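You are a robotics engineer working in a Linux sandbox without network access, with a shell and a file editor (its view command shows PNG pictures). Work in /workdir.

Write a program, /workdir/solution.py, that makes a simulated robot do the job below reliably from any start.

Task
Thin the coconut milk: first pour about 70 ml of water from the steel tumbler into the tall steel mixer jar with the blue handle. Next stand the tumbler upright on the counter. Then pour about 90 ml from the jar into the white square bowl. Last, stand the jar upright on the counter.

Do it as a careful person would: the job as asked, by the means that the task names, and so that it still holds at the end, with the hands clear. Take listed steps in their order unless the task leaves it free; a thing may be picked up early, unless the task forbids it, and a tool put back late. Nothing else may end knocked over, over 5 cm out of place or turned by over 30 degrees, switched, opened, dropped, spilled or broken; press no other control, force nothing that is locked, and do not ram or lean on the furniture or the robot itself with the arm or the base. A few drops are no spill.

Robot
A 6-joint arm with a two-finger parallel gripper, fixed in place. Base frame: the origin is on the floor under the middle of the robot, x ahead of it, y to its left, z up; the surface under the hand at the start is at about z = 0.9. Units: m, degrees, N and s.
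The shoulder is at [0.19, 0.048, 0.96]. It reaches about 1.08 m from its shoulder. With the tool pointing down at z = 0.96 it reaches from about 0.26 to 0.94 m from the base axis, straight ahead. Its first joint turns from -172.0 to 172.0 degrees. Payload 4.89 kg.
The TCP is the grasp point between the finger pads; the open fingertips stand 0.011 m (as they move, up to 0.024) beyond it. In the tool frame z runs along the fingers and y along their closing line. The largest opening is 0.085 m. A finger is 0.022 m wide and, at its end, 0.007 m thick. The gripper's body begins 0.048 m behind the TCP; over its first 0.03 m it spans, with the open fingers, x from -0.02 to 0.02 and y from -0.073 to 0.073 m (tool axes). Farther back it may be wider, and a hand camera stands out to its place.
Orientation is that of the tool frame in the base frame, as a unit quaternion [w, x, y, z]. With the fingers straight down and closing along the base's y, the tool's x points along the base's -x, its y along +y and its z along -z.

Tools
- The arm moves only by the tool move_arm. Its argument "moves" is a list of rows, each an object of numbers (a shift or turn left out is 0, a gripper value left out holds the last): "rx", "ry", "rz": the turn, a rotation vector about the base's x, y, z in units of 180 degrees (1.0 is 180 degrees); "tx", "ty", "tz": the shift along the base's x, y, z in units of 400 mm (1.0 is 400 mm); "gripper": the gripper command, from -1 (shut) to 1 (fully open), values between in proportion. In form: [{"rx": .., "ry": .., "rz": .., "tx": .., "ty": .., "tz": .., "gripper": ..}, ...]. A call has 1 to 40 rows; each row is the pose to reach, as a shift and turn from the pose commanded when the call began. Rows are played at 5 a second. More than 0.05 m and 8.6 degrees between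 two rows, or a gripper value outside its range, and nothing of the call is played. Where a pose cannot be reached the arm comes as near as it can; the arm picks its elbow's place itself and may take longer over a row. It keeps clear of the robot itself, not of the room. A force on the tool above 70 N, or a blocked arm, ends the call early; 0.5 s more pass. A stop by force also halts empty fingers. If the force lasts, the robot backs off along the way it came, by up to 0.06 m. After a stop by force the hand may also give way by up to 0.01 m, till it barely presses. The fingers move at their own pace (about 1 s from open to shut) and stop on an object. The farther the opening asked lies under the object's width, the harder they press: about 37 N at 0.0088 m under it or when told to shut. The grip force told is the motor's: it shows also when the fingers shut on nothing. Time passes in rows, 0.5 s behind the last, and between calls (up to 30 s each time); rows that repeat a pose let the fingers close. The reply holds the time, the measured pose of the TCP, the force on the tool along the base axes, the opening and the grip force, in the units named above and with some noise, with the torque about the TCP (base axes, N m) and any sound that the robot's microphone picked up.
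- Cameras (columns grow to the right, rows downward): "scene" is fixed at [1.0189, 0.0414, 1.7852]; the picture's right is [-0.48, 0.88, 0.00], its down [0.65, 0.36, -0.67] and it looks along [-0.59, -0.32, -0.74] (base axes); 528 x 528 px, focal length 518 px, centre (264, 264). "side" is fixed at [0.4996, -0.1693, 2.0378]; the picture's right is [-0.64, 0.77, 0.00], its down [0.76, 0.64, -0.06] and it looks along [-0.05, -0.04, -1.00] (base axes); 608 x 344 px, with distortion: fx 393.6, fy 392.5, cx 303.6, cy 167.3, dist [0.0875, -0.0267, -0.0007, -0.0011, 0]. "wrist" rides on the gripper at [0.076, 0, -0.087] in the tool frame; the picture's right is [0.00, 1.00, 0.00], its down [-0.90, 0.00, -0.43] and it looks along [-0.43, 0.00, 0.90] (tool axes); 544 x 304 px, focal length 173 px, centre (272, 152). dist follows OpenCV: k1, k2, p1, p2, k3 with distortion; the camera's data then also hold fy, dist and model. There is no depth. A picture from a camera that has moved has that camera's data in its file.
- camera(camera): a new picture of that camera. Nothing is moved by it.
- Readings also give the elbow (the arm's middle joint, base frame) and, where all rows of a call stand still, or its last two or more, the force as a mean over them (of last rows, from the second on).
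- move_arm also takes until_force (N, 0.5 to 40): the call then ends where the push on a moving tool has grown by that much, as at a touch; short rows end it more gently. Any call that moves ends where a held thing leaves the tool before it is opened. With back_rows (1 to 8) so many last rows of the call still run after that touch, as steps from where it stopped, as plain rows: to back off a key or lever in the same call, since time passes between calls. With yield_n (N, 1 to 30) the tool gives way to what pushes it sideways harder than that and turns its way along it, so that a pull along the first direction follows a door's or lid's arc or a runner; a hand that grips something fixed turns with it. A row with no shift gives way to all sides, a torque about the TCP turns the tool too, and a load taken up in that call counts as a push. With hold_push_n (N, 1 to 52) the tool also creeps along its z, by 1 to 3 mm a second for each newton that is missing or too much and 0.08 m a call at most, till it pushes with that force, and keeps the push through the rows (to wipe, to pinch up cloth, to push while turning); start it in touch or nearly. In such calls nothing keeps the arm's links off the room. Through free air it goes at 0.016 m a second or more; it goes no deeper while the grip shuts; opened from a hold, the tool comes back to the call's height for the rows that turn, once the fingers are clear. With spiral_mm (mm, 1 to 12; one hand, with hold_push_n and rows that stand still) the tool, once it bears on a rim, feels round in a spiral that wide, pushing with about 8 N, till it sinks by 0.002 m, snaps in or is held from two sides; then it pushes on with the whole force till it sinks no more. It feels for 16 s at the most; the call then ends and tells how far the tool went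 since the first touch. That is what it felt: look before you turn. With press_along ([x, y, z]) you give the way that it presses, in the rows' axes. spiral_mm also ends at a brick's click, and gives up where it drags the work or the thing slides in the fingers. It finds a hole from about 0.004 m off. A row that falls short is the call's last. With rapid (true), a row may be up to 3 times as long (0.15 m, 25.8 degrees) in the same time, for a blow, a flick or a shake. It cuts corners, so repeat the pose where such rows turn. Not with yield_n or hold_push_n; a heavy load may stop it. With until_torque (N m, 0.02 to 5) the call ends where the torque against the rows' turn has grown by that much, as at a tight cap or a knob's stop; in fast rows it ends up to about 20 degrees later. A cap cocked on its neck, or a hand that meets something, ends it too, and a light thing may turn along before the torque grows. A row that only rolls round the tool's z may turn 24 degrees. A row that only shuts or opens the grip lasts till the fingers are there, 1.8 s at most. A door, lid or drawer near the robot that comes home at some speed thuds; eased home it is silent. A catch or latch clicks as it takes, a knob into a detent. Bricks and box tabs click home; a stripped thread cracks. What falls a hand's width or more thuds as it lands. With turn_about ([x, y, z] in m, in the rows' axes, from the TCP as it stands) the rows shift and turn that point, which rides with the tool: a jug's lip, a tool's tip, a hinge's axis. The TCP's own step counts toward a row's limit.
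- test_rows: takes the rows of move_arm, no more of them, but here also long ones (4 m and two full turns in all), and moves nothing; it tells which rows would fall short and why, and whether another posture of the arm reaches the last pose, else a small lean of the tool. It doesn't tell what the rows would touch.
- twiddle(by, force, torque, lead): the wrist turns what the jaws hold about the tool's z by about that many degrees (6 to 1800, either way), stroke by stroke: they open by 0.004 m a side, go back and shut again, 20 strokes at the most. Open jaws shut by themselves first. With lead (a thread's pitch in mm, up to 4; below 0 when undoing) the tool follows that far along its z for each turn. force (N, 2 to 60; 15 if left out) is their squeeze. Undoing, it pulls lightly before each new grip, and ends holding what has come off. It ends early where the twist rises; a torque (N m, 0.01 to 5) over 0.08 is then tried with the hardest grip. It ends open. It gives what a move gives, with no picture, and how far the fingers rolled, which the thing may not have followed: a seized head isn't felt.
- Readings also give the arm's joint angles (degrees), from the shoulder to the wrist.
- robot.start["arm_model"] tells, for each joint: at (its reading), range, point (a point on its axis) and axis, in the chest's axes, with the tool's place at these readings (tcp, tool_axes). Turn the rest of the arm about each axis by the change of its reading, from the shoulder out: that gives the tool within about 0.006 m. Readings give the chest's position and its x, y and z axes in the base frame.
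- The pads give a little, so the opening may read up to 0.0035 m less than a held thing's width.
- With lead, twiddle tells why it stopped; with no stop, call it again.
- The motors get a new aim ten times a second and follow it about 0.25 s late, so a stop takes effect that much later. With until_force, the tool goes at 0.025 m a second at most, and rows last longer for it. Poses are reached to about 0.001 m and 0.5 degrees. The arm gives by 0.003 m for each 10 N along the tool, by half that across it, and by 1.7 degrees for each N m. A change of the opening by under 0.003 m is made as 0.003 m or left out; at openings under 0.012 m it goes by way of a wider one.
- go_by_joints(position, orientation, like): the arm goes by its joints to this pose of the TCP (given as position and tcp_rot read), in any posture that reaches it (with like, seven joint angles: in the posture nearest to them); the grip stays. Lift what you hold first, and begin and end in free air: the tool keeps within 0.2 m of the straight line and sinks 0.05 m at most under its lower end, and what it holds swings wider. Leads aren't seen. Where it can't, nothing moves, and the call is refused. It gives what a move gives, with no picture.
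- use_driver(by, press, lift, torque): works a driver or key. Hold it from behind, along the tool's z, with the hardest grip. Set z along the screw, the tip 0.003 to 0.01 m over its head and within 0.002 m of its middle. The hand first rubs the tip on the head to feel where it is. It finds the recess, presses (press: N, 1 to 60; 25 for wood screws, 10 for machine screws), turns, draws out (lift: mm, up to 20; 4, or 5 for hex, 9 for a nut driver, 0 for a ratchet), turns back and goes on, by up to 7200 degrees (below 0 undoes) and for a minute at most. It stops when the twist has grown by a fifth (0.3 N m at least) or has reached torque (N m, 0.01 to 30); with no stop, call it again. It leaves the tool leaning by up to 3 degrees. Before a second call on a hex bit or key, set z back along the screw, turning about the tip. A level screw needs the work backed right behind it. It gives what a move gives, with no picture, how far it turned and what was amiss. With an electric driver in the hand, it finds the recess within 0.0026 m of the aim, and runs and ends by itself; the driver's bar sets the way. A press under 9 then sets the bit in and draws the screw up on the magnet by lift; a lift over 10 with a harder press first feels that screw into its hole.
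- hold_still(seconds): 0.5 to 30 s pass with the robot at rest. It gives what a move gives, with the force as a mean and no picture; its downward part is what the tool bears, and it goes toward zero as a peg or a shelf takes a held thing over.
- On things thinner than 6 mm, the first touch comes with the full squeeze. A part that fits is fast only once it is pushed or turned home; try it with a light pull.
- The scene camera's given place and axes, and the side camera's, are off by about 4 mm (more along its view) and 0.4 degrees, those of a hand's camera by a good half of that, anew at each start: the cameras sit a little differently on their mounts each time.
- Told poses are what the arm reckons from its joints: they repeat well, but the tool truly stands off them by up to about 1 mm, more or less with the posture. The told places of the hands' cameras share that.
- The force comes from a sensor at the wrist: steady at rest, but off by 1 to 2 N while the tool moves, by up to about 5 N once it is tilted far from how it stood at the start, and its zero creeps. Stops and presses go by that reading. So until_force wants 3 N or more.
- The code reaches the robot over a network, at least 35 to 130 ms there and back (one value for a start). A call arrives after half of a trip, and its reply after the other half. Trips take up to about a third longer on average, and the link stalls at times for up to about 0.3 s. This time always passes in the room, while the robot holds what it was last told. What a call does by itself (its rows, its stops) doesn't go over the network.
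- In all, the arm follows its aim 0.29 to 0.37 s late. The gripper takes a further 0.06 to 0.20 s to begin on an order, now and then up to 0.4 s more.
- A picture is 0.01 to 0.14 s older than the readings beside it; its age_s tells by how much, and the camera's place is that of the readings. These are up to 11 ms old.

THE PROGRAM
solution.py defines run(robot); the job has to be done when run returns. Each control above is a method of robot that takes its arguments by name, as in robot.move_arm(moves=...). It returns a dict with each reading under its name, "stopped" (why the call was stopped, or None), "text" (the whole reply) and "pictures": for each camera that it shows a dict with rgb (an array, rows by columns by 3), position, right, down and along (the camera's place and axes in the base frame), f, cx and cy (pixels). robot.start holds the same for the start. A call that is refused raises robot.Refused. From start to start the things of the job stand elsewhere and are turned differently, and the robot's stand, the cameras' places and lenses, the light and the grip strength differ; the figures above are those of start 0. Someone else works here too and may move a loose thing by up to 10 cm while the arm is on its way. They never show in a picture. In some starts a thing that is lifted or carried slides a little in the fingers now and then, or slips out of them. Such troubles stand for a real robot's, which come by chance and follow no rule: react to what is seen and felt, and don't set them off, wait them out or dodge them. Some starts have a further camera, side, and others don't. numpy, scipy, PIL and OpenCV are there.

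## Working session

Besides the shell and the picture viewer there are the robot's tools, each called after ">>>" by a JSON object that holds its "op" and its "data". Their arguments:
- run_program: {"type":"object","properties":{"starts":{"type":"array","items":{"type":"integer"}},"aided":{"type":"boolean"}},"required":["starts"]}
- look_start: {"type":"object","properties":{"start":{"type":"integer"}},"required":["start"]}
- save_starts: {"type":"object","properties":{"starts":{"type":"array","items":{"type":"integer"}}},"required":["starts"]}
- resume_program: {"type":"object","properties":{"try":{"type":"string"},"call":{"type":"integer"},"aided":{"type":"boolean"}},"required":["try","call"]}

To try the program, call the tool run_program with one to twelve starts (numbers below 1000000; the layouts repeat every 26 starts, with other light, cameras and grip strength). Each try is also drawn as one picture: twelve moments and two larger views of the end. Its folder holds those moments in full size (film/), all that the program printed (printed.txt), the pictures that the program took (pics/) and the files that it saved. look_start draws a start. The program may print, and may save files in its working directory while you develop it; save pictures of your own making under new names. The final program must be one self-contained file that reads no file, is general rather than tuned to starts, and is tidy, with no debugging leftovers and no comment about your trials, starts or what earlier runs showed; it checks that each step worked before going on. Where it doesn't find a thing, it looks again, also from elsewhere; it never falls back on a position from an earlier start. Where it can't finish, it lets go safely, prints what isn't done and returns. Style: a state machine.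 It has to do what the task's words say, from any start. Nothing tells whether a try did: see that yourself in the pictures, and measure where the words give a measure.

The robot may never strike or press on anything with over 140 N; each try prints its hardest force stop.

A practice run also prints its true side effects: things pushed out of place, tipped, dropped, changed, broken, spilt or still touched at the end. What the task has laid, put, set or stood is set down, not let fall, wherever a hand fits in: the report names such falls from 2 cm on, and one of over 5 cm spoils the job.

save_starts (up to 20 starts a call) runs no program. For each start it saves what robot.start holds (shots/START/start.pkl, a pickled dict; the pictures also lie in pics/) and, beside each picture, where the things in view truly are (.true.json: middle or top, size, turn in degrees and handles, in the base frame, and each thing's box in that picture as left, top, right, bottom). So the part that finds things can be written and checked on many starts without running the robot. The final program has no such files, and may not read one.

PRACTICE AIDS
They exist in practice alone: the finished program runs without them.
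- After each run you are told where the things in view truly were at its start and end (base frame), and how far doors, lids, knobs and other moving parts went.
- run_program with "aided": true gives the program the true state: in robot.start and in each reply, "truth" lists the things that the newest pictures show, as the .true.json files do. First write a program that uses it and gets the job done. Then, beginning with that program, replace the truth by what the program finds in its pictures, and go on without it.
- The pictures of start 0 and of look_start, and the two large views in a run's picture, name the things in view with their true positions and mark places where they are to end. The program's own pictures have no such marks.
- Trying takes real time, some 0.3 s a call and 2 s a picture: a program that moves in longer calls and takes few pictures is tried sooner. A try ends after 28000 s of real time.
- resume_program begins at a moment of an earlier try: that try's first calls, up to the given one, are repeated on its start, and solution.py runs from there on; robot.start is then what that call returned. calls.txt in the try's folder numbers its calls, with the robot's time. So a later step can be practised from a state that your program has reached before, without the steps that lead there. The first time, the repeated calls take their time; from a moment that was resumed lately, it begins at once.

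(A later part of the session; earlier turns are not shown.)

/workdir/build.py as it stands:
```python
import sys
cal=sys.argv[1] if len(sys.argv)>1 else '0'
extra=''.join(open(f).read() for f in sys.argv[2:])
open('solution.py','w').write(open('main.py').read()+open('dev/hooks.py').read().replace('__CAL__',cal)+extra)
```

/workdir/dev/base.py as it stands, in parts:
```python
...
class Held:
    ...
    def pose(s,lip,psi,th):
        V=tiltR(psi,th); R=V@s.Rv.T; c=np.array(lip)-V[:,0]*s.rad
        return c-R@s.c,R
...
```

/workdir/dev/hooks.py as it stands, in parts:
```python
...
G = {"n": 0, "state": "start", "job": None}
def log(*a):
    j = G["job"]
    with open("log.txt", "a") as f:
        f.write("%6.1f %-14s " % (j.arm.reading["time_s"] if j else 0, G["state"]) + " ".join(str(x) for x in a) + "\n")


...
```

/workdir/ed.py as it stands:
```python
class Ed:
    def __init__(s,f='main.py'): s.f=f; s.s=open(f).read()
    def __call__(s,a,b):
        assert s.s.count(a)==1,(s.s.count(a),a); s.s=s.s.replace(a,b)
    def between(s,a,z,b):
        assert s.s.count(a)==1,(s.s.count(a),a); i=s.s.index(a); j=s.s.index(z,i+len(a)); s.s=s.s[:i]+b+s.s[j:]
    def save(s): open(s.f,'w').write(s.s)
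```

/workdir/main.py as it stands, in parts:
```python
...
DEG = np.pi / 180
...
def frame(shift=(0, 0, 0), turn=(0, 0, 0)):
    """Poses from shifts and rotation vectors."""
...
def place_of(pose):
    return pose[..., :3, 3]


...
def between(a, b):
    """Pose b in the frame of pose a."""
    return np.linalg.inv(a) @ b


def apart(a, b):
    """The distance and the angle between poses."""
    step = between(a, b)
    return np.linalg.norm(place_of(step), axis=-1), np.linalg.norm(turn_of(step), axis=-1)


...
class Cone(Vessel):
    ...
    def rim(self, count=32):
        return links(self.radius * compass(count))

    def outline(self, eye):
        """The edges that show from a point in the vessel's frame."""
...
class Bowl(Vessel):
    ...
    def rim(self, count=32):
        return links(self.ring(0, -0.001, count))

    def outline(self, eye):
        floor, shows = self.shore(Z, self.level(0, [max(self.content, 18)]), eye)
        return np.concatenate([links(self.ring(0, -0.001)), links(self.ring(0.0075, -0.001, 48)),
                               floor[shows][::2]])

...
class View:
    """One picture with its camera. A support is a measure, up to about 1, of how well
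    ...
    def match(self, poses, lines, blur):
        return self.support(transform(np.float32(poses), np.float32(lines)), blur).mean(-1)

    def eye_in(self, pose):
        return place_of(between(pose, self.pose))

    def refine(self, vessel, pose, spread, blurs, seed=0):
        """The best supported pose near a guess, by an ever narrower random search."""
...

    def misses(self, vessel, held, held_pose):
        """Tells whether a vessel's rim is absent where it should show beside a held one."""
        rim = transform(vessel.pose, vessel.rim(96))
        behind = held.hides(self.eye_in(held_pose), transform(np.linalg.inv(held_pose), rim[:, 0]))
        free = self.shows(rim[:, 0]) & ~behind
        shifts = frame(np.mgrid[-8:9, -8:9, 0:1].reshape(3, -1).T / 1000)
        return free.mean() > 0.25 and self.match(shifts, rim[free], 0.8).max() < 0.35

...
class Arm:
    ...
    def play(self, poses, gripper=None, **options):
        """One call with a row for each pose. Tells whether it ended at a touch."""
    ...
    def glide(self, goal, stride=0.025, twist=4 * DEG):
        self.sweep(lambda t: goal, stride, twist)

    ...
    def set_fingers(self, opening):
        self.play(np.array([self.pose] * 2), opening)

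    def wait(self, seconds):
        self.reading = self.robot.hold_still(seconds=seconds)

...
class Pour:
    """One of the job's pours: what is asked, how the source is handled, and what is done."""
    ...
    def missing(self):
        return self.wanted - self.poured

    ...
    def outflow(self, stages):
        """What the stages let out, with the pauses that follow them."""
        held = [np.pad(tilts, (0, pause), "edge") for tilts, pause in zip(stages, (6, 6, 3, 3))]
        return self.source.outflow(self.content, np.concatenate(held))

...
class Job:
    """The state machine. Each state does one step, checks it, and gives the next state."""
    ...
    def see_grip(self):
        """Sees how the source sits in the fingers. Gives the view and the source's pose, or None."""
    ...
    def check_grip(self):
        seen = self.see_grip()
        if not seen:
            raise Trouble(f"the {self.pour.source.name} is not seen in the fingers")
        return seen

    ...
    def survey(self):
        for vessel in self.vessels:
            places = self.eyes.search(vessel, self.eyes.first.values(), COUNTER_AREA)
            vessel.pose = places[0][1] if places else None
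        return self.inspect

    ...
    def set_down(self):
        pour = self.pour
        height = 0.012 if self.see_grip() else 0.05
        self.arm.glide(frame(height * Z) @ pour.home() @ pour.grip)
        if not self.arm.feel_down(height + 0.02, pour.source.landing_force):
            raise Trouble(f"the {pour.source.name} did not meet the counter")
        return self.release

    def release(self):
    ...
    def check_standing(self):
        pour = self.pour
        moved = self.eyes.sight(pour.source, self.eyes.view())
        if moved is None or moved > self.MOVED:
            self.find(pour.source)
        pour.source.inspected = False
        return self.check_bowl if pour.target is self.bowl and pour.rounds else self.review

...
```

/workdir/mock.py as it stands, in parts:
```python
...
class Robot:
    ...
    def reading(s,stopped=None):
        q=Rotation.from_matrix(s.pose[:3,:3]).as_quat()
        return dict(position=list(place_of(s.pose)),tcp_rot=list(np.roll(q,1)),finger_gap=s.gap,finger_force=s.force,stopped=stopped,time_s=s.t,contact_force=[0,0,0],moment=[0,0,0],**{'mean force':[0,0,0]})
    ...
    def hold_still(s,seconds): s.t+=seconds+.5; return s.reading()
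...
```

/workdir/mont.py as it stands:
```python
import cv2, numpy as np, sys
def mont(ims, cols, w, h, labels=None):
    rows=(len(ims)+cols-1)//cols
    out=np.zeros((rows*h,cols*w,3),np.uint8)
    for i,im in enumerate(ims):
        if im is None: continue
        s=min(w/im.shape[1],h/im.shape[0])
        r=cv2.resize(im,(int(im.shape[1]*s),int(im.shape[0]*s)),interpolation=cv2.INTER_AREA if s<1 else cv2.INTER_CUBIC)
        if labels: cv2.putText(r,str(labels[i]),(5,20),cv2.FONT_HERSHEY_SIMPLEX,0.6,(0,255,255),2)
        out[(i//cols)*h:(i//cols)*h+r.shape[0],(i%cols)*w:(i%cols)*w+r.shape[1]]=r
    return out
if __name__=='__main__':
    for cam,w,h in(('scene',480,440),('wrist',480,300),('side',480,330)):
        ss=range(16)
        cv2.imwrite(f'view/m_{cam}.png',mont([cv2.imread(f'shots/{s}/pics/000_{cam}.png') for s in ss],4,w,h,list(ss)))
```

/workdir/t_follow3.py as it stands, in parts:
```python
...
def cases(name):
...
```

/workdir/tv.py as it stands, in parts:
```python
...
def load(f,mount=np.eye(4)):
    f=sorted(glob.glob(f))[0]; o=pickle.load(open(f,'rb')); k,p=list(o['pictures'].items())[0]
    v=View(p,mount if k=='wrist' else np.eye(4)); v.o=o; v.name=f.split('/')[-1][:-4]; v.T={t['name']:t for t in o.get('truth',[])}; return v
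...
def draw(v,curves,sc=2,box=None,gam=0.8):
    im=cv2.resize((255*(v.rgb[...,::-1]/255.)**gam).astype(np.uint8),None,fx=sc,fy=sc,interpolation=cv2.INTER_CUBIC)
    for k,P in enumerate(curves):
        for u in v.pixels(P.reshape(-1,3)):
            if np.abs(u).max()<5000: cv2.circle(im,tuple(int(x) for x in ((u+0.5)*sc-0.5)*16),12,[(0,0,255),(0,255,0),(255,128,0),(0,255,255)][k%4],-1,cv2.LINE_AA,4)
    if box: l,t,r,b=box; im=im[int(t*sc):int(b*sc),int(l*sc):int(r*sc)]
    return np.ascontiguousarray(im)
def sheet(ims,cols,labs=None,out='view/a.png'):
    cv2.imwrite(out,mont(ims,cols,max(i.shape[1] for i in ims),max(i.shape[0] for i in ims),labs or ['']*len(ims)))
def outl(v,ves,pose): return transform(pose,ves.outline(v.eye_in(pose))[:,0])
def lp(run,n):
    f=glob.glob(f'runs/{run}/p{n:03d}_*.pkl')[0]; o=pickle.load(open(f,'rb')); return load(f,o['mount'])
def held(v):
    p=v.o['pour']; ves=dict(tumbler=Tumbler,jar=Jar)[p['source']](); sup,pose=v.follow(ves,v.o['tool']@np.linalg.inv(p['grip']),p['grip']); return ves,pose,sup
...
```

```bash
cd /workdir && cat > t_follow4.py <<'EOF'
import t_follow3 as T
from t_follow3 import *
def make(cb,ns,sp,blurs,rounds):
    def follow(self, vessel, pose, grip):
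        def merit(fit):
            distance, angle = apart(pose, fit[1])
            return fit[0] - 2.5 * distance - 0.2 * angle
        slips = np.mgrid[-40:41:5, 0:1, -15:51:5, -8:9:8, -35:36:5, 0:1].reshape(6, -1).T
        poses = pose @ grip @ frame(slips[:, :3] / 1000, slips[:, 3:] * DEG) @ np.linalg.inv(grip)
        poses = poses[between(poses, pose @ grip)[:, 2, 3] < 0.027]
        slipped = poses[np.argsort(-self.match(poses, vessel.rim(), cb))[:ns]]
        spread = np.array(sp)
        fits = [self.refine(vessel, start, spread, blurs, k) for k,start in enumerate((pose, *slipped))]
        fine=(1.5,1.5,0.8, 0.8, 0.8, 0.8, 0.5, 0.5, 0.5); s2=np.array([0.001,0.001,0.001,0.01,0.01,0])
        fits.append(self.refine(vessel,pose,s2,fine))
        for k in range(rounds):
            fits.append(self.refine(vessel, max(fits, key=merit)[1], spread, blurs, 5+k))
        fits.append(self.refine(vessel,max(fits, key=merit)[1],s2,fine,1))
        return max(fits, key=merit)
    return follow
cv2.setNumThreads(1)
C={n:cases(n) for n in('tumbler','jar')}
for cfg in eval(sys.argv[1]):
    View.follow=make(*cfg); print(cfg)
    for name,cs in C.items():
        R=sum(Pool(2).map(one,cs),[]); e=np.array([r[0] for r in R])
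        print('   ',name,len(e),'>0.5:',(e>.5).sum(),'>1.5:',(e>1.5).sum(),'noslip max %.2f'%e[::5].max(),'cpu %.2f'%np.mean([r[2] for r in R]),[(r[3],round(r[0],1),round(r[1],2)) for r in R if r[0]>1.5][:5],flush=True)
EOF
time python3 t_follow4.py "[(6,2,(.003,.003,.003,.05,.05,0),(6,6,3,3,3,1.5,1.5,1.5,.8,.8,.8,.5),1),(3,2,(.003,.003,.003,.06,.06,0),(3,3,3,3,1.5,1.5,1.5,1.5,.8,.8,.8,.5),1),(3,2,(.002,.002,.002,.04,.04,0),(3,3,1.5,1.5,1.5,1.5,1.5,.8,.8,.8,.8,.5),2)]"
```

```text
(6, 2, (0.003, 0.003, 0.003, 0.05, 0.05, 0), (6, 6, 3, 3, 3, 1.5, 1.5, 1.5, 0.8, 0.8, 0.8, 0.5), 1)
    tumbler 200 >0.5: 48 >1.5: 24 noslip max 1.07 cpu 0.27 [('013_start0:6', 1.9, 0.01), ('013_start9:13', 3.5, -0.24), ('014_start1:13', 7.7, -0.31), ('014_start1:13', 3.8, -0.31), ('014_start1:13', 10.6, -0.25)]
    jar 180 >0.5: 21 >1.5: 17 noslip max 0.31 cpu 0.32 [('013_start9:30', 26.8, -0.05), ('013_start9:30', 2.0, -0.1), ('016_start7:37', 24.4, -0.32), ('016_start8:36', 11.0, -0.12), ('016_start8:36', 11.2, -0.22)]
(3, 2, (0.003, 0.003, 0.003, 0.06, 0.06, 0), (3, 3, 3, 3, 1.5, 1.5, 1.5, 1.5, 0.8, 0.8, 0.8, 0.5), 1)
    tumbler 200 >0.5: 38 >1.5: 17 noslip max 1.07 cpu 0.27 [('013_start0:6', 1.9, 0.01), ('013_start9:13', 3.1, -0.22), ('013_start9:13', 4.8, -0.35), ('016_start6:21', 2.7, -0.31), ('018_start12:6', 9.1, -0.47)]
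    jar 180 >0.5: 16 >1.5: 13 noslip max 0.29 cpu 0.30 [('013_start9:30', 5.2, -0.05), ('016_start8:36', 12.3, -0.11), ('016_start8:36', 11.2, -0.22), ('018_start12:31', 10.9, -0.04), ('018_start12:31', 11.6, 0.03)]
(3, 2, (0.002, 0.002, 0.002, 0.04, 0.04, 0), (3, 3, 1.5, 1.5, 1.5, 1.5, 1.5, 0.8, 0.8, 0.8, 0.8, 0.5), 2)
    tumbler 200 >0.5: 42 >1.5: 20 noslip max 1.07 cpu 0.29 [('013_start0:6', 1.7, 0.01), ('013_start9:13', 4.8, -0.35), ('013_start9:13', 13.5, -0.35), ('014_start1:13', 15.3, -0.33), ('014_start3:29', 3.7, -0.37)]
    jar 180 >0.5: 14 >1.5: 10 noslip max 0.13 cpu 0.33 [('013_start9:30', 6.4, -0.15), ('018_start12:31', 24.6, -0.01), ('018_start12:31', 12.9, -0.08), ('018_start12:31', 12.7, -0.08), ('019_start9:42', 13.1, -0.1)]
real	3m10.444s
user	5m54.030s
sys	0m3.758s
```

```bash
cd /workdir && cat > c22.py <<'EOF'
from t_follow3 import *
ims=[];labs=[]
for name,lim in (('tumbler',6),('jar',9)):
  for run,n,best in cases(name):
    if len(ims)>=lim: break
    v=lp(run,n); ves=dict(tumbler=Tumbler,jar=Jar)[name](); rng=np.random.default_rng(n+len(run)+int(run[:3]))
    for k in range(5):
        a=1 if k else 0
        slip=frame(a*np.array([rng.uniform(-.012,.012),0,rng.uniform(-.02,.008)]),a*np.array([rng.uniform(-2,2)*DEG,rng.uniform(-12,12)*DEG,0]))
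        g1=between(best[1],v.o['tool']); p0=best[1]@g1@slip@np.linalg.inv(g1)
        s,p=v.follow(ves,p0,between(p0,v.o['tool'])); e=np.arccos(min(1,p[:3,2]@best[1][:3,2]))/DEG
        if e>3:
            ims.append(draw(v,[outl(v,ves,p),outl(v,ves,best[1])],1.2)); labs.append(f'{run}:{n} {e:.1f} {s:.2f} {best[0]:.2f}'); break
sheet(ims,3,labs)
EOF
python3 c22.py
```

```text
(no output)
```

View /workdir/view/a.png

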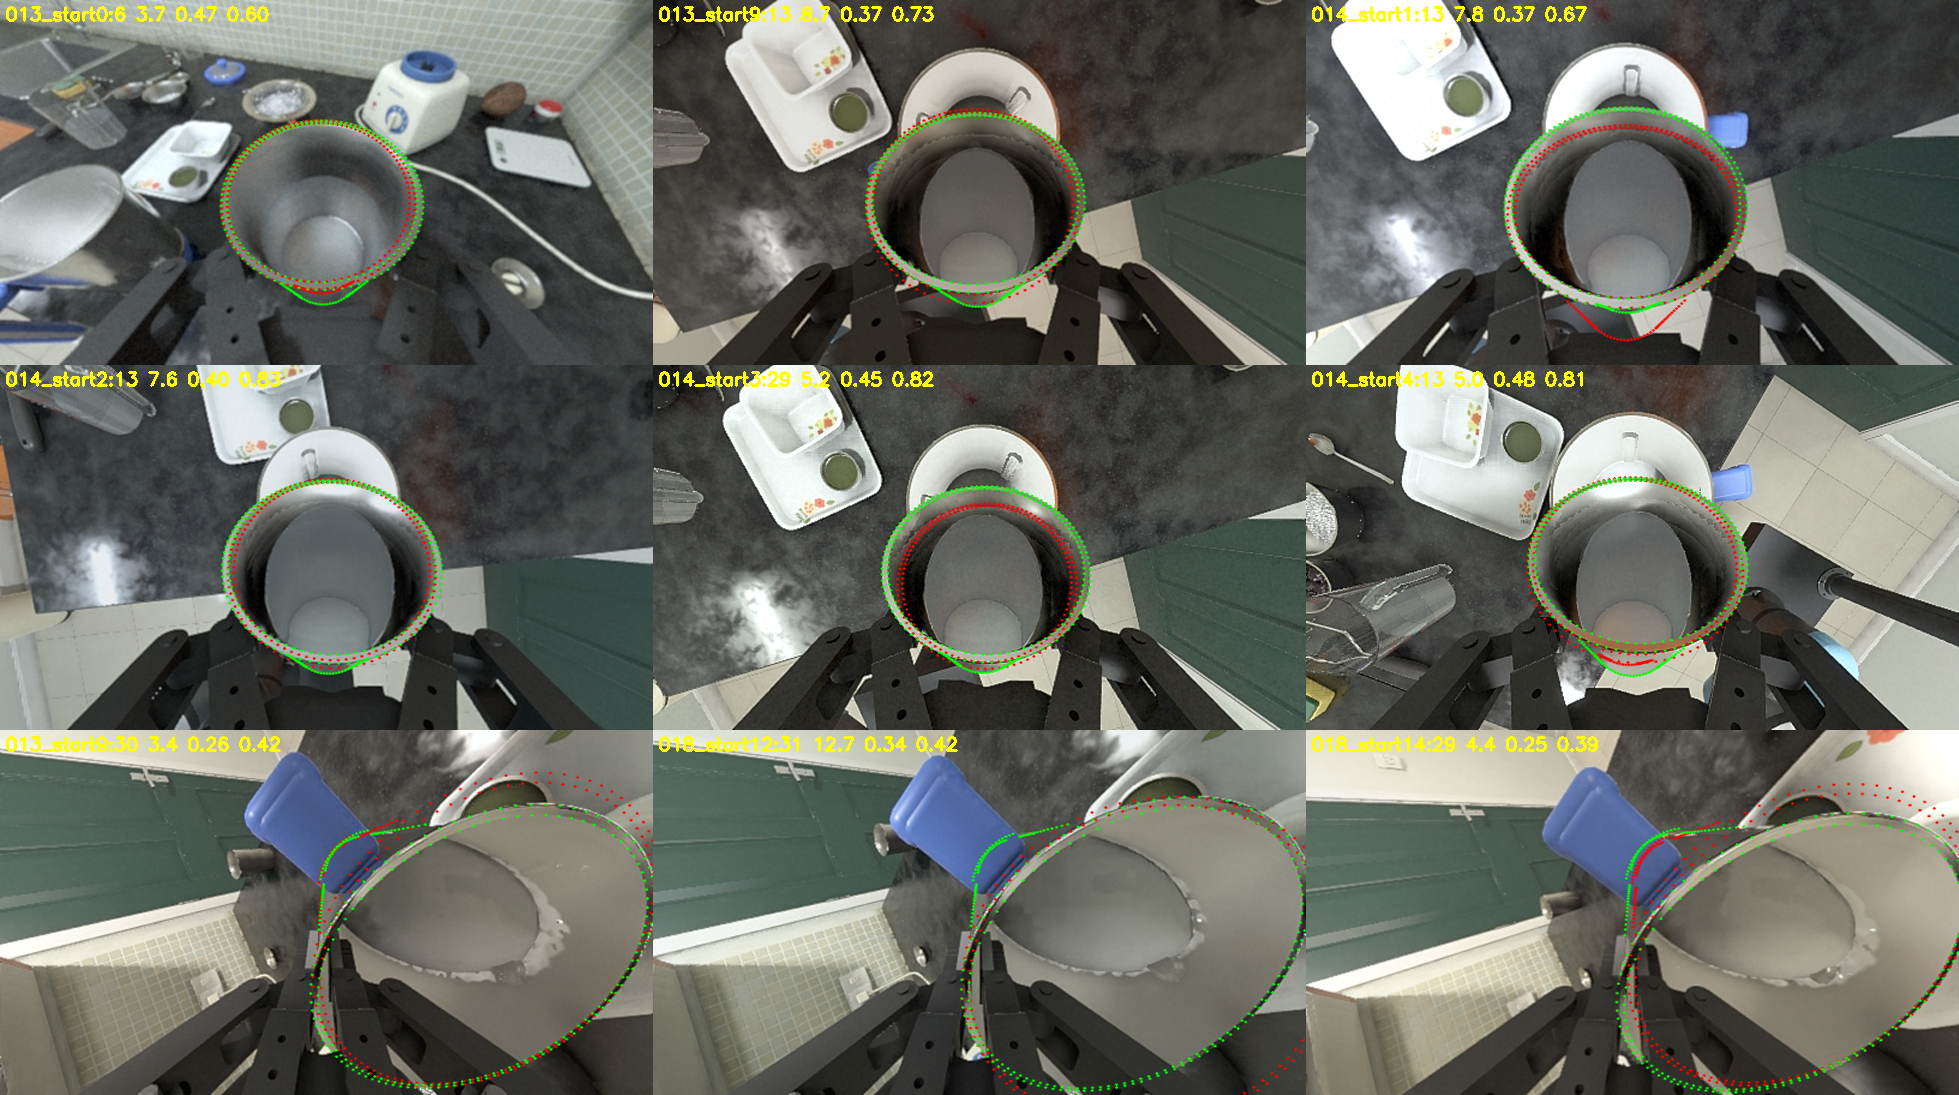

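```bash
cd /workdir && cat > t_follow4.py <<'EOF'
import t_follow3 as T
from t_follow3 import *
def make(step,keep,levels,sub,useout):
    def follow(self, vessel, pose, grip):
        def merit(fit):
            distance, angle = apart(pose, fit[1])
            return fit[0] - 2.5 * distance - 0.2 * angle
        def slipped(slips):
            return pose @ grip @ frame(slips[:, :3] / 1000, slips[:, 3:] * DEG) @ np.linalg.inv(grip)
        slips = np.mgrid[-40:41:step, 0:1, -16:51:step, -6:7:6, -36:37:step, 0:1].reshape(6, -1).T
        slips = slips[between(slipped(slips), pose @ grip)[:, 2, 3] < 0.027]
        near = np.mgrid[-1:2,0:1,-1:2,-1:2,-1:2,0:1].reshape(6,-1).T*np.array([1,1,1,1.2,1,1])
        lines=vessel.outline(self.eye_in(pose))[::sub]
        for k,(blur,size) in enumerate(levels):
            L=lines if k>=useout else vessel.rim()
            best=slips[np.argsort(-self.match(slipped(slips),L,blur))[:keep]]
            slips=np.unique((best[:,None]+size*near).reshape(-1,6),axis=0)
        spread = np.array([0.002, 0.002, 0.002, 0.02, 0.02, 0])
        blurs = (3, 3, 1.5, 1.5, 1.5, 0.8, 0.8, 0.8, 0.8, 0.5, 0.5, 0.5)
        fits = [self.refine(vessel, pose, spread, blurs)]
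        fits += [self.refine(vessel, start, spread / 2, blurs[3:]) for start in (pose, slipped(best)[0])]
        fits.append(self.refine(vessel,max(fits, key=merit)[1],spread/2,blurs[3:],1))
        return max(fits, key=merit)
    return follow
cv2.setNumThreads(1)
C={n:cases(n) for n in('tumbler','jar')}
for cfg in eval(sys.argv[1]):
    View.follow=make(*cfg); print(cfg)
    for name,cs in C.items():
        R=sum(Pool(2).map(one,cs),[]); e=np.array([r[0] for r in R])
        print('   ',name,len(e),'>0.5:',(e>.5).sum(),'>1.5:',(e>1.5).sum(),'noslip max %.2f'%e[::5].max(),'cpu %.2f'%np.mean([r[2] for r in R]),[(r[3],round(r[0],1),round(r[1],2)) for r in R if r[0]>1.5][:5],flush=True)
EOF
time python3 t_follow4.py "[(4,80,((3,2),(1.5,1),(0.8,0.5)),3,1),(4,80,((1.5,2),(1.5,1),(0.8,0.5),(0.8,0.5)),3,0),(4,150,((3,2),(1.5,1),(0.8,0.5)),4,0)]"
```

```text
(4, 80, ((3, 2), (1.5, 1), (0.8, 0.5)), 3, 1)
    tumbler 200 >0.5: 15 >1.5: 6 noslip max 1.04 cpu 0.30 [('013_start9:13', 8.7, -0.35), ('013_start9:13', 17.2, -0.41), ('013_start9:13', 5.9, -0.38), ('016_start10:13', 2.2, -0.42), ('018_start12:13', 4.9, -0.4)]
    jar 180 >0.5: 23 >1.5: 17 noslip max 0.29 cpu 0.33 [('013_start9:30', 5.0, -0.16), ('014_start3:46', 21.8, -0.15), ('014_start3:46', 15.2, -0.34), ('014_start3:46', 20.7, -0.17), ('018_start12:24', 2.5, -0.07)]
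(4, 80, ((1.5, 2), (1.5, 1), (0.8, 0.5), (0.8, 0.5)), 3, 0)
    tumbler 200 >0.5: 13 >1.5: 4 noslip max 1.11 cpu 0.45 [('013_start9:13', 8.7, -0.35), ('014_start3:29', 6.2, -0.35), ('014_start3:29', 5.0, -0.33), ('019_start9:18', 7.9, -0.36)]
    jar 180 >0.5: 28 >1.5: 22 noslip max 0.29 cpu 0.53 [('013_start9:30', 5.0, -0.16), ('014_start3:46', 21.8, -0.15), ('014_start3:46', 15.2, -0.34), ('014_start3:46', 20.7, -0.17), ('016_start8:50', 3.2, -0.1)]
(4, 150, ((3, 2), (1.5, 1), (0.8, 0.5)), 4, 0)
    tumbler 200 >0.5: 22 >1.5: 12 noslip max 1.12 cpu 0.39 [('013_start9:13', 8.7, -0.35), ('013_start9:13', 5.9, -0.38), ('014_start3:29', 6.2, -0.35), ('014_start3:29', 5.0, -0.33), ('018_start12:13', 4.9, -0.4)]
    jar 180 >0.5: 31 >1.5: 21 noslip max 0.29 cpu 0.43 [('013_start9:30', 5.0, -0.16), ('014_start3:46', 21.8, -0.15), ('014_start3:46', 22.7, -0.17), ('014_start3:46', 20.7, -0.17), ('018_start12:24', 4.5, -0.17)]
real	4m14.978s
user	7m36.526s
sys	0m21.245s
```

```bash
cd /workdir && cat > t_follow4.py <<'EOF'
import t_follow3 as T
from t_follow3 import *
def make(step,ns,nms,cb,f,b0,again):
    def follow(self, vessel, pose, grip):
        def merit(fit):
            distance, angle = apart(pose, fit[1])
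            return fit[0] - 2.5 * distance - 0.2 * angle
        slips = np.mgrid[-40:41:step, 0:1, -16:51:step, -6:7:6, -36:37:step, 0:1].reshape(6, -1).T
        poses = pose @ grip @ frame(slips[:, :3] / 1000, slips[:, 3:] * DEG) @ np.linalg.inv(grip)
        sup = self.match(poses, vessel.rim(), cb)*(between(poses, pose @ grip)[:, 2, 3] < 0.027)
        sup = merit((sup,poses))
        spread = np.array([0.002, 0.002, 0.002, 0.02, 0.02, 0])
        blurs = (3, 3, 1.5, 1.5, 1.5, 0.8, 0.8, 0.8, 0.8, 0.5, 0.5, 0.5)
        fits = [self.refine(vessel, pose, spread, blurs),self.refine(vessel, pose, spread / 2, blurs[3:])]
        for k in range(ns):
            i=sup.argmax(); sup[np.abs(slips-slips[i]).max(1)<=nms]=-9
            fits.append(self.refine(vessel,poses[i],spread*f,blurs[b0:],k))
        for k in range(again):
            fits.append(self.refine(vessel,max(fits, key=merit)[1],spread*(1,1,1,1.5,1.5,1),blurs[2:],k))
        fits.append(self.refine(vessel,max(fits, key=merit)[1],spread/2,blurs[3:],1))
        return max(fits, key=merit)
    return follow
cv2.setNumThreads(1)
C={n:cases(n) for n in('tumbler','jar')}
for cfg in eval(sys.argv[1]):
    View.follow=make(*cfg); print(cfg)
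    for name,cs in C.items():
        R=sum(Pool(2).map(one,cs),[]); e=np.array([r[0] for r in R])
        print('   ',name,len(e),'>0.5:',(e>.5).sum(),'>1.5:',(e>1.5).sum(),'noslip max %.2f'%e[::5].max(),'cpu %.2f'%np.mean([r[2] for r in R]),[(r[3],round(r[0],1),round(r[1],2)) for r in R if r[0]>1.5][:5],flush=True)
EOF
time python3 t_follow4.py "[(4,8,6,3,1,2,1),(4,8,6,1.5,0.75,2,1)]"
```

```text
(4, 8, 6, 3, 1, 2, 1)
    tumbler 200 >0.5: 12 >1.5: 1 noslip max 1.07 cpu 0.47 [('018_start15:6', 3.4, -0.18)]
    jar 180 >0.5: 5 >1.5: 1 noslip max 0.29 cpu 0.53 [('019_start9:48', 10.5, -0.05)]
(4, 8, 6, 1.5, 0.75, 2, 1)
    tumbler 200 >0.5: 17 >1.5: 6 noslip max 1.07 cpu 0.46 [('013_start9:13', 3.8, -0.23), ('014_start3:29', 2.6, -0.22), ('014_start4:6', 2.1, -0.22), ('016_start10:13', 3.8, -0.42), ('018_start15:13', 2.9, -0.18)]
    jar 180 >0.5: 2 >1.5: 0 noslip max 0.13 cpu 0.54 []
real	3m28.029s
user	6m24.795s
sys	0m5.751s
```

```bash
cd /workdir && cat > /tmp/e.py <<'EOF'
from ed import Ed
rep=Ed('main.py')
rep.between('''        slips = np.mgrid[-40:41:5''','''    def misses(''','''        spread = np.array([0.002, 0.002, 0.002, 0.025, 0.025, 0])
        blurs = (3, 3, 1.5, 1.5, 1.5, 0.8, 0.8, 0.8, 0.8, 0.5, 0.5, 0.5)
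        fits = [self.refine(vessel, pose, spread, blurs),
                self.refine(vessel, pose, spread / 2, blurs[3:])]
        slips = np.mgrid[-40:41:4, 0:1, -16:51:4, -6:7:6, -36:37:4, 0:1].reshape(6, -1).T
        poses = pose @ grip @ frame(slips[:, :3] / 1000, slips[:, 3:] * DEG) @ np.linalg.inv(grip)
        in_fingers = between(poses, pose @ grip)[:, 2, 3] < 0.027
        merits = merit((in_fingers * self.match(poses, vessel.rim(), 3), poses))
        for seed in range(8):
            best = merits.argmax()
            merits[np.abs(slips - slips[best]).max(1) <= 6] = -np.inf
            fits.append(self.refine(vessel, poses[best], spread, blurs[2:], seed))
        for share in (1, 0.5):
            fits.append(self.refine(vessel, max(fits, key=merit)[1], share * spread, blurs[2:], 1))
        return max(fits, key=merit)

''')
rep('(6, 6, 3, 3)','(8, 8, 3, 3)')
rep.save()
EOF
PYTHONPATH=. python3 /tmp/e.py && python3 t_follow3.py tumbler jar && python3 - <<'EOF'
from tv import *
v=lp('020_start9',18); t=time.process_time(); ves,pose,sup=held(v); print(time.process_time()-t,sup,place_of(pose),np.arccos(pose[2,2])/DEG, place_of(between(pose,v.o['tool'])))
EOF
tail -3 runs/020_start9/calls.txt
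```

```text
tumbler 200 >0.5: 14 >1.5: 2 cpu 0.47 [('013_start9:13', 3.1, -0.25), ('013_start9:13', 5.4, -0.35)]
jar 180 >0.5: 2 >1.5: 0 cpu 0.54 []
0.551012689 0.43573129177093506 [ 0.5447 -0.3766  1.1192] 7.538832501061443 [-0.0727 -0.0032  0.0227]
363 556.1 s move_arm
364 560.4 s move_arm
365 560.4 s camera
```

```bash
cd /workdir && cat > dev/resume.py <<'EOF'


def restore(robot, start, pkl):
    o = pickle.load(open(pkl, "rb"))
    first = pickle.load(open("/workdir/shots/%d/start.pkl" % start, "rb"))
    robot.start = dict(robot.hold_still(seconds=0.5), pictures=first["pictures"])
    j = G["job"] = Job(robot)
    j.resting_pose = frame(first["position"], Rotation.from_quat(np.roll(first["tcp_rot"], -1)).as_rotvec())
    j.arm.pose, j.eyes.mount = o["tool"], o["mount"]
    j.eyes.equations += [(a, a @ place_of(o["mount"])) for a in (X, Y, Z)]
    for v in j.vessels:
        v.pose, v.inspected = o["vessels"][v.name], True
    if o["pour"]["source"] == "jar":
        j.pours.pop(0)
    for k, v in o["pour"].items():
        if k not in ("source", "target"):
            setattr(j.pour, k, v)
    return j
EOF
cat > /tmp/r.py <<'EOF'


def run(robot):
    j = restore(robot, 9, "/workdir/runs/020_start9/p018_lift_wrist.pkl")
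    j.at_source = True
    j.survey = j.recover
    j.run()
EOF
python3 build.py 0 dev/resume.py /tmp/r.py
```

```text
(no output)
```

>>> {"op": "resume_program", "data": {"try": "020_start9", "call": 365}}

```text
start 9: the program ran to its end; ended at 661 s after 55 calls; force stops 0; side effects: none; picture: runs/021_start9/film.png
truly, at the start (base frame, m): steel tumbler middle [0.382, -0.602, 0.953], turned 53.0 degrees; mixer jar middle [0.518, -0.331, 1.008], turned 94.0 degrees; black granite counter top [0.8, -0.35, 0.9], turned -90.0 degrees; square bowl middle [0.741, -0.133, 0.932], turned -79.0 degrees
truly, at the end (base frame, m): steel tumbler middle [0.382, -0.602, 0.953], turned 53.0 degrees; mixer jar middle [0.512, -0.342, 1.008], turned 107.0 degrees; black granite counter top [0.8, -0.35, 0.9], turned -90.0 degrees; square bowl middle [0.741, -0.133, 0.932], turned -79.0 degrees
truly, parts that move: top left counter unit drawer slides from 0 (shut) to 475 (open) mm: 0 at the start, 0 to 0 on the way, 0 at the end; mixer speed dial turns from 0 (shut) to 105 (open) degrees: -0 at the start, -0 to -0 on the way, -0 at the end
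measure jar full 435.5 model 435.5 poured 0.0
measure jar full 435.5 model 343.5 poured 82.0
check_bowl jar full 435.1 model 343.5 poured 81.6
Poured about 82 ml from the jar into the bowl; the jar stands upright.
```

```bash
cd /workdir; cut -c1-170 runs/021_start9/log.txt | grep -v "SLOW"
```

```text
 561.5 recover        done cpu 0.0 
 561.5 bring_back     done cpu 0.0 
 561.5 set_down       #1 follow sup 0.45 d [  3.5   2.3 -55.6] [-2.27  7.35  0.12] tilt 7.69 gap 0.0032 17.1 F [0.4, 0.1, -2.7]
 566.1 set_down       done cpu 0.7 landed dz 10.7 F [-1.6, 1.0, -0.8]
 570.3 release        done cpu 0.0 
 570.3 check_standing #2 sight jar moved 25.2 sup 0.52 [ 0.5184 -0.3648  1.115 ] mount [ 2.0948 -0.2753  4.6194] [0. 0. 0.]
 572.5 check_standing #3 sight jar moved 2.4 sup 0.80 [ 0.5179 -0.3672  1.115 ] mount [1.7285 0.1881 5.2747] [0. 0. 0.]
 572.5 check_standing done cpu 0.8 
 572.5 review         done cpu 0.0 
 576.8 inspect        #4 sight bowl moved 2.2 sup 0.68 [ 0.7413 -0.1344  0.958 ] mount [1.5799 0.3207 4.5081] [0. 0. 0.]
 581.0 inspect        #5 sight jar moved 0.9 sup 0.77 [ 0.518  -0.3663  1.115 ] mount [ 1.6645 -0.0457  4.8498] [0. 0. 0.]
 581.0 inspect        done cpu 0.8 
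 581.0 plan           done cpu 0.1 az 409 yaw 329
 585.6 reach          #6 sight jar moved 1.2 sup 0.51 [ 0.5172 -0.3653  1.115 ] mount [1.488  0.5493 4.9128] [0. 0. 0.]
 587.8 reach          #7 sight jar moved 0.2 sup 0.29 [ 0.5175 -0.3654  1.115 ] mount [1.4868 0.8425 4.5521] [0. 0. 0.]
 587.8 reach          done cpu 0.8 
 590.0 grasp          done cpu 0.0 
 593.5 lift           #8 follow sup 0.34 d [ 1.   1.5 -5.6] [-0.84  1.55  0.  ] tilt 1.76 gap 0.0048 19.3 F [0.8, -0.2, -12.3]
 593.5 lift           done cpu 0.8 
 599.2 carry          #9 follow sup 0.37 d [-0.5  1.6 -6.1] [-0.67  1.02 -0.  ] tilt 1.22 gap 0.0044 18.0 F [0.5, -1.6, -12.0]
 599.2 carry          search bowl [(0.67, [0.741, -0.13]), (0.42, [0.749, -0.128]), (0.22, [0.648, -0.141]), (0.09, [0.789, -0.156])]
 599.2 carry          done cpu 1.3 
 603.1 measure        #12 follow sup 0.35 d [-0.   0.1 -0. ] [-0.01 -0.05  0.  ] tilt 1.19 gap 0.0044 19.0 F [0.6, -1.3, -11.7]
 603.1 measure        #13 follow sup 0.35 d [0.1 0.  0. ] [-0.07  0.04  0.  ] tilt 1.27 gap 0.0044 19.0 F [0.6, -1.3, -11.7]
 603.1 measure        #14 follow sup 0.35 d [-0.1 -0.   0. ] [ 0.09  0.   -0.  ] tilt 1.22 gap 0.0044 19.0 F [0.6, -1.3, -11.7]
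 603.1 measure        #12 shore jar 435.5 ml sup 0.57
 603.1 measure        #13 shore jar 435.5 ml sup 0.56
 603.1 measure        #14 shore jar 436.5 ml sup 0.57
 603.1 measure        done cpu 2.6 full 435.5 model 435.5 poured 0.0
 612.2 aim            #15 follow sup 0.45 d [2.3 0.6 4. ] [-2.16 -2.95  0.  ] tilt 53.37 gap 0.0032 17.2 F [-0.7, 4.7, -12.3]
 612.2 aim            #15 misses free 0.09 sup 0.82 [-0.002 -0.003  0.   ]
 614.1 aim            done cpu 0.8 
 614.1 tip            schedule content 435.5 missing 90.0 from 56.3 brim 63.3 [63.74 65.98 67.77 59.43]
 617.0 tip            #16 follow sup 0.40 d [0.1 0.8 0.1] [-0.32 -0.27 -0.  ] tilt 63.47 gap 0.0036 17.5 F [0.0, 4.7, -14.5]
 619.7 tip            #17 follow sup 0.41 d [-1.   0.9  0.6] [ 0.28 -1.3  -0.  ] tilt 64.68 gap 0.004 18.4 F [-0.4, 5.3, -14.0]
 624.8 tip            done cpu 1.6 full 435.5 model 343.5 poured 0.0
 634.9 measure        #18 follow sup 0.37 d [-1.8 -0.5 -4.1] [ 0.02  1.71 -0.  ] tilt 1.71 gap 0.004 18.2 F [0.8, -0.5, -11.0]
 634.9 measure        #19 follow sup 0.37 d [-0. -0. -0.] [ 0.03 -0.03 -0.  ] tilt 1.68 gap 0.004 18.2 F [0.8, -0.5, -11.0]
 634.9 measure        #20 follow sup 0.36 d [-0.   0.   0.1] [-0.01  0.05  0.  ] tilt 1.73 gap 0.004 18.2 F [0.8, -0.5, -11.0]
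 634.9 measure        #18 shore jar 351.5 ml sup 0.55
 634.9 measure        #19 shore jar 351.0 ml sup 0.54
 634.9 measure        #20 shore jar 351.5 ml sup 0.55
 634.9 measure        done cpu 3.2 full 435.5 model 343.5 poured 82.0
 643.1 bring_back     done cpu 0.0 
 643.1 set_down       #21 follow sup 0.37 d [-0.6  0.1 -0.6] [-0.45 -0.02 -0.  ] tilt 0.45 gap 0.004 18.6 F [0.6, -0.5, -10.5]
 647.5 set_down       done cpu 1.0 landed dz -5.4 F [0.7, -1.0, -8.2]
 650.8 release        done cpu 0.0 
 650.8 check_standing #22 sight jar moved 0.3 sup 0.51 [ 0.5176 -0.3652  1.115 ] mount [1.4866 0.841  4.5549] [0. 0. 0.]
 650.8 check_standing done cpu 0.6 
 655.2 check_bowl     #23 sight bowl moved 0.8 sup 0.76 [ 0.7408 -0.135   0.958 ] mount [1.4303 0.8553 4.3259] [0. 0. 0.]
 655.2 check_bowl     #23 shore bowl 81.5 ml sup 0.98
 655.2 check_bowl     done cpu 0.7 full 435.1 model 343.5 poured 81.6
 655.2 review         done cpu 0.0 
 661.2 retire         done cpu 0.0 
```

```bash
cd /workdir && cat > /tmp/e.py <<'EOF'
from ed import Ed
rep=Ed('main.py')
rep('''        height = 0.012 if self.see_grip() else 0.05
''','''        seen = self.see_grip()
        height = np.clip(seen[1][2, 3] - pour.source.top, 0.002, 0.012) if seen else 0.05
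''')
rep.save()
EOF
PYTHONPATH=. python3 /tmp/e.py && python3 mock.py 0 1 && cat > dev/cal.py <<'EOF'


def weigh_jar(j, n):
    arm = j.arm
    base, ws = arm.pose, []

    def series(m):
        out = []
        for k in range(m):
            side = 0.008 * base[:3, 0] * (-1) ** k
            arm.play(np.array([frame(0.02 * Z + side) @ base] * 2 + [frame(0.014 * Z) @ base] * 8))
            arm.wait(0.5)
            out.append(arm.reading["mean force"][2])
        return out

    for k in range(n):
        try:
            arm.glide(frame(0.014 * Z) @ base)
            a = series(4)
            arm.glide(frame(0.003 * Z) @ base)
            arm.set_fingers(0.0)
            b = series(4)
            ws.append((a, b))
            if k < n - 1:
                arm.glide(base)
                arm.set_fingers(-1.0)
        except Trouble as e:
            print("trouble", e)
            break
    return ws


def run(robot):
    j = Job(robot)
    j.survey()
    real = j.pours

    def weigh(tag):
        ws = []
        for _ in range(2):
            j.pours = [Pour(j.jar, j.bowl, 90)]
            st = j.inspect
            while st.__name__ != "lift":
                st = st()
            ws += weigh_jar(j, 7)
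            j.release()
            j.check_standing()
        g = np.array([(np.mean(b) - np.mean(a)) / 9.81e-3 for a, b in ws])
        print("WEIGH %s mean %.1f median %.1f +- %.1f g" % (tag, g.mean(), np.median(g), g.std() / np.sqrt(len(g) - 1)))
        log("WEIGH", tag, ws)

    j.survey, j.retire = j.inspect, lambda: None
    for pour in real:
        j.pours = [pour]
        j.run()
        weigh("after " + pour.source.name)
EOF
sed -i 's/^def run(robot):\n    j = Job/&/' dev/cal.py; cat >> dev/cal.py <<'EOF'


Pour.enough = lambda s, doubt=0: s.missing() < 30
EOF
python3 build.py 0 dev/cal.py
```

```text
0 t 140 calls 47 pics 39 cpu 0.6 ['tumbler az   20 turn    2 strain 0.71', 'jar az   49 turn   89 strain 0.18'] []
1 t 144 calls 48 pics 39 cpu 0.5 ['tumbler az  -20 turn    5 strain 0.41', 'jar az   60 turn   32 strain 0.56'] []
```

>>> {"op": "run_program", "data": {"starts": [12,15,5,6,8], "aided": true}}

```text
start 12: the program crashed; ended at 95 s after 48 calls; force stops 0; side effects: none; picture: runs/022_start12/film.png
truly, at the start (base frame, m): steel tumbler middle [0.348, -0.563, 0.953], turned 17.0 degrees; mixer jar middle [0.463, -0.264, 1.008], turned 99.0 degrees; black granite counter top [0.8, -0.35, 0.9], turned -90.0 degrees; square bowl middle [0.741, -0.133, 0.932], turned -79.0 degrees
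truly, at the end (base frame, m): steel tumbler middle [0.348, -0.563, 0.953], turned 21.0 degrees; mixer jar middle [0.463, -0.264, 1.008], turned 99.0 degrees; black granite counter top [0.8, -0.35, 0.9], turned -90.0 degrees; square bowl middle [0.741, -0.133, 0.932], turned -79.0 degrees
truly, parts that move: top right counter unit drawer slides from 0 (shut) to 475 (open) mm: 0 at the start, 0 to 0 on the way, 0 at the end
measure tumbler full 169.5 model 169.5 poured 0.0
measure tumbler full 169.5 model 96.5 poured 66.0
Poured about 66 ml from the tumbler into the jar; the tumbler stands upright.
Traceback (most recent call last):
  File "solution.py", line 1341, in run
    weigh("after " + pour.source.name)
    ~~~~~^^^^^^^^^^^^^^^^^^^^^^^^^^^^^
  File "solution.py", line 1329, in weigh
    st = st()
  File "solution.py", line 1157, in w
    return fn(orig, *a, **k)
  File "solution.py", line 1266, in _state
    r = orig(s)
  File "solution.py", line 946, in inspect
    self.find(vessel)
    ~~~~~~~~~^^^^^^^^
  File "solution.py", line 856, in find
    view = vessel.pose is not None and (self.confirm(vessel) or self.confirm(vessel, 1))
                                        ~~~~~~~~~~~~^^^^^^^^
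  File "solution.py", line 845, in confirm
    view = self.look_down_on(place_of(vessel.pose), height, choice)
  File "solution.py", line 838, in look_down_on
    self.arm.travel(options[min(6 * choice, len(options) - 1)][1], self.obstacles())
    ~~~~~~~~~~~~~~~^^^^^^^^^^^^^^^^^^^^^^^^^^^^^^^^^^^^^^^^^^^^^^^^^^^^^^^^^^^^^^^^^
  File "solution.py", line 700, in travel
    return self.sweep(lambda t: self.skeleton(course(t, rise))[0])
           ~~~~~~~~~~^^^^^^^^^^^^^^^^^^^^^^^^^^^^^^^^^^^^^^^^^^^^^
  File "solution.py", line 683, in sweep
    self.play(joined(np.interp(done * rows[-1], rows, t)))
    ~~~~~~~~~^^^^^^^^^^^^^^^^^^^^^^^^^^^^^^^^^^^^^^^^^^^^^
  File "solution.py", line 1157, in w
    return fn(orig, *a, **k)
  File "solution.py", line 1225, in _
    return orig(s, poses, *a, **k)
  File "solution.py", line 665, in play
    raise Trouble(stopped or "the arm fell short of its goal")
<run_path>.Trouble: the arm fell short of its goal

start 15: the program crashed; ended at 91 s after 47 calls; force stops 0; side effects: none; picture: runs/022_start15/film.png
truly, at the start (base frame, m): steel tumbler middle [0.465, -0.65, 0.953], turned 37.0 degrees; mixer jar middle [0.438, -0.412, 1.008], turned 114.0 degrees; black granite counter top [0.85, -0.3, 0.9], turned -90.0 degrees; square bowl middle [0.791, -0.083, 0.932], turned -79.0 degrees
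truly, at the end (base frame, m): steel tumbler middle [0.465, -0.649, 0.953], turned 20.0 degrees; mixer jar middle [0.438, -0.412, 1.008], turned 114.0 degrees; black granite counter top [0.85, -0.3, 0.9], turned -90.0 degrees; square bowl middle [0.791, -0.083, 0.932], turned -79.0 degrees; peeled garlic clove middle [0.66, -0.829, 0.908]; garlic bowl middle [0.67, -0.83, 0.912], turned -90.0 degrees; peeled garlic clove middle [0.68, -0.831, 0.908]; top right counter unit drawer middle [0.603, -0.845, 0.779], slid to 0.0 (shut 0.0, open 0.475)
truly, parts that move: top right counter unit drawer slides from 0 (shut) to 475 (open) mm: 0 at the start, 0 to 0 on the way, 0 at the end; second right counter unit drawer slides from 0 (shut) to 475 (open) mm: 0 at the start, 0 to 0 on the way, 0 at the end
measure tumbler full 150.0 model 150.0 poured 0.0
measure tumbler full 150.0 model 77.0 poured 71.0
Poured about 71 ml from the tumbler into the jar; the tumbler stands upright.
Traceback (most recent call last):
  File "solution.py", line 1341, in run
    weigh("after " + pour.source.name)
    ~~~~~^^^^^^^^^^^^^^^^^^^^^^^^^^^^^
  File "solution.py", line 1329, in weigh
    st = st()
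  File "solution.py", line 1157, in w
    return fn(orig, *a, **k)
  File "solution.py", line 1266, in _state
    r = orig(s)
  File "solution.py", line 946, in inspect
    self.find(vessel)
    ~~~~~~~~~^^^^^^^^
  File "solution.py", line 856, in find
    view = vessel.pose is not None and (self.confirm(vessel) or self.confirm(vessel, 1))
                                        ~~~~~~~~~~~~^^^^^^^^
  File "solution.py", line 845, in confirm
    view = self.look_down_on(place_of(vessel.pose), height, choice)
  File "solution.py", line 838, in look_down_on
    self.arm.travel(options[min(6 * choice, len(options) - 1)][1], self.obstacles())
    ~~~~~~~~~~~~~~~^^^^^^^^^^^^^^^^^^^^^^^^^^^^^^^^^^^^^^^^^^^^^^^^^^^^^^^^^^^^^^^^^
  File "solution.py", line 701, in travel
    raise Trouble("there is no clear way for the arm")
<run_path>.Trouble: there is no clear way for the arm

start 5: the program ran to its end; ended at 1301 s after 714 calls; force stops 0; side effects: none; picture: runs/022_start5/film.png
truly, at the start (base frame, m): steel tumbler middle [0.423, -0.706, 0.953], turned 38.0 degrees; mixer jar middle [0.426, -0.103, 1.008], turned -160.0 degrees; black granite counter top [0.8, -0.3, 0.9], turned -90.0 degrees; square bowl middle [0.741, -0.083, 0.932], turned -79.0 degrees
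truly, at the end (base frame, m): steel tumbler middle [0.423, -0.705, 0.953], turned 38.0 degrees; mixer jar middle [0.411, -0.084, 1.008], turned 175.0 degrees; black granite counter top [0.8, -0.3, 0.9], turned -90.0 degrees; square bowl middle [0.741, -0.083, 0.932], turned -79.0 degrees; chilli paste bowl middle [0.635, -0.103, 0.918], turned -90.0 degrees; square plate middle [0.695, -0.044, 0.908], turned -85.0 degrees
truly, parts that move: socket switch turns from -8 (shut) to 8 (open) degrees: 8 at the start, 8 to 8 on the way, 8 at the end; top right counter unit drawer slides from 0 (shut) to 475 (open) mm: 0 at the start, 0 to 0 on the way, 0 at the end; second right counter unit drawer slides from 0 (shut) to 475 (open) mm: 0 at the start, 0 to 0 on the way, 0 at the end
measure tumbler full 190.0 model 190.0 poured 0.0
measure tumbler full 190.0 model 117.0 poured 68.0
Poured about 68 ml from the tumbler into the jar; the tumbler stands upright.
WEIGH after tumbler mean 1267.9 median 1268.0 +- 6.3 g
measure jar full 515.0 model 515.0 poured 0.0
measure jar full 515.0 model 423.0 poured 92.0
check_bowl jar full 505.6 model 423.0 poured 82.6
Poured about 83 ml from the jar into the bowl; the jar stands upright.
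WEIGH after jar mean 1179.0 median 1173.8 +- 4.7 g

start 6: the program ran to its end; ended at 1258 s after 714 calls; force stops 0; side effects: none; picture: runs/022_start6/film.png
truly, at the start (base frame, m): steel tumbler middle [0.581, -0.625, 0.953], turned -23.0 degrees; mixer jar middle [0.627, -0.414, 1.008], turned 53.0 degrees; black granite counter top [0.9, -0.3, 0.9], turned -90.0 degrees; square bowl middle [0.841, -0.083, 0.932], turned -79.0 degrees
truly, at the end (base frame, m): steel tumbler middle [0.581, -0.626, 0.953], turned -15.0 degrees; mixer jar middle [0.619, -0.394, 1.008], turned 85.0 degrees; black granite counter top [0.9, -0.3, 0.9], turned -90.0 degrees; square bowl middle [0.841, -0.083, 0.932], turned -79.0 degrees; chilli paste bowl middle [0.735, -0.103, 0.918], turned -90.0 degrees
truly, parts that move: mixer speed dial turns from 0 (shut) to 105 (open) degrees: -0 at the start, -0 to -0 on the way, -0 at the end
measure tumbler full 180.5 model 180.5 poured 0.0
measure tumbler full 180.5 model 107.5 poured 70.0
Poured about 70 ml from the tumbler into the jar; the tumbler stands upright.
WEIGH after tumbler mean 1262.4 median 1263.1 +- 3.2 g
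measure jar full 521.0 model 521.0 poured 0.0
measure jar full 521.0 model 429.0 poured 85.5
check_bowl jar full 512.0 model 429.0 poured 76.5
Poured about 76 ml from the jar into the bowl; the jar stands upright.
WEIGH after jar mean 1174.8 median 1172.7 +- 3.6 g

start 8: the program ran to its end; ended at 1324 s after 714 calls; force stops 0; side effects: none; picture: runs/022_start8/film.png
truly, at the start (base frame, m): steel tumbler middle [0.539, -0.632, 0.953], turned 46.0 degrees; mixer jar middle [0.488, -0.16, 1.008], turned 125.0 degrees; black granite counter top [0.85, -0.3, 0.9], turned -90.0 degrees; square bowl middle [0.791, -0.083, 0.932], turned -79.0 degrees
truly, at the end (base frame, m): steel tumbler middle [0.54, -0.632, 0.953], turned 42.0 degrees; mixer jar middle [0.471, -0.153, 1.008], turned 137.0 degrees; black granite counter top [0.85, -0.3, 0.9], turned -90.0 degrees; square bowl middle [0.791, -0.083, 0.932], turned -79.0 degrees; chilli paste bowl middle [0.685, -0.103, 0.918], turned -90.0 degrees; square plate middle [0.745, -0.044, 0.908], turned -85.0 degrees
truly, parts that move: mixer speed dial turns from 0 (shut) to 105 (open) degrees: -0 at the start, -0 to -0 on the way, -0 at the end
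measure tumbler full 158.0 model 158.0 poured 0.0
measure tumbler full 158.0 model 85.0 poured 69.5
Poured about 70 ml from the tumbler into the jar; the tumbler stands upright.
WEIGH after tumbler mean 1262.3 median 1265.9 +- 7.3 g
measure jar full 513.5 model 513.5 poured 0.0
measure jar full 513.5 model 421.5 poured 86.0
check_bowl jar full 511.6 model 421.5 poured 84.1
Poured about 84 ml from the jar into the bowl; the jar stands upright.
WEIGH after jar mean 1181.9 median 1176.2 +- 8.2 g
```

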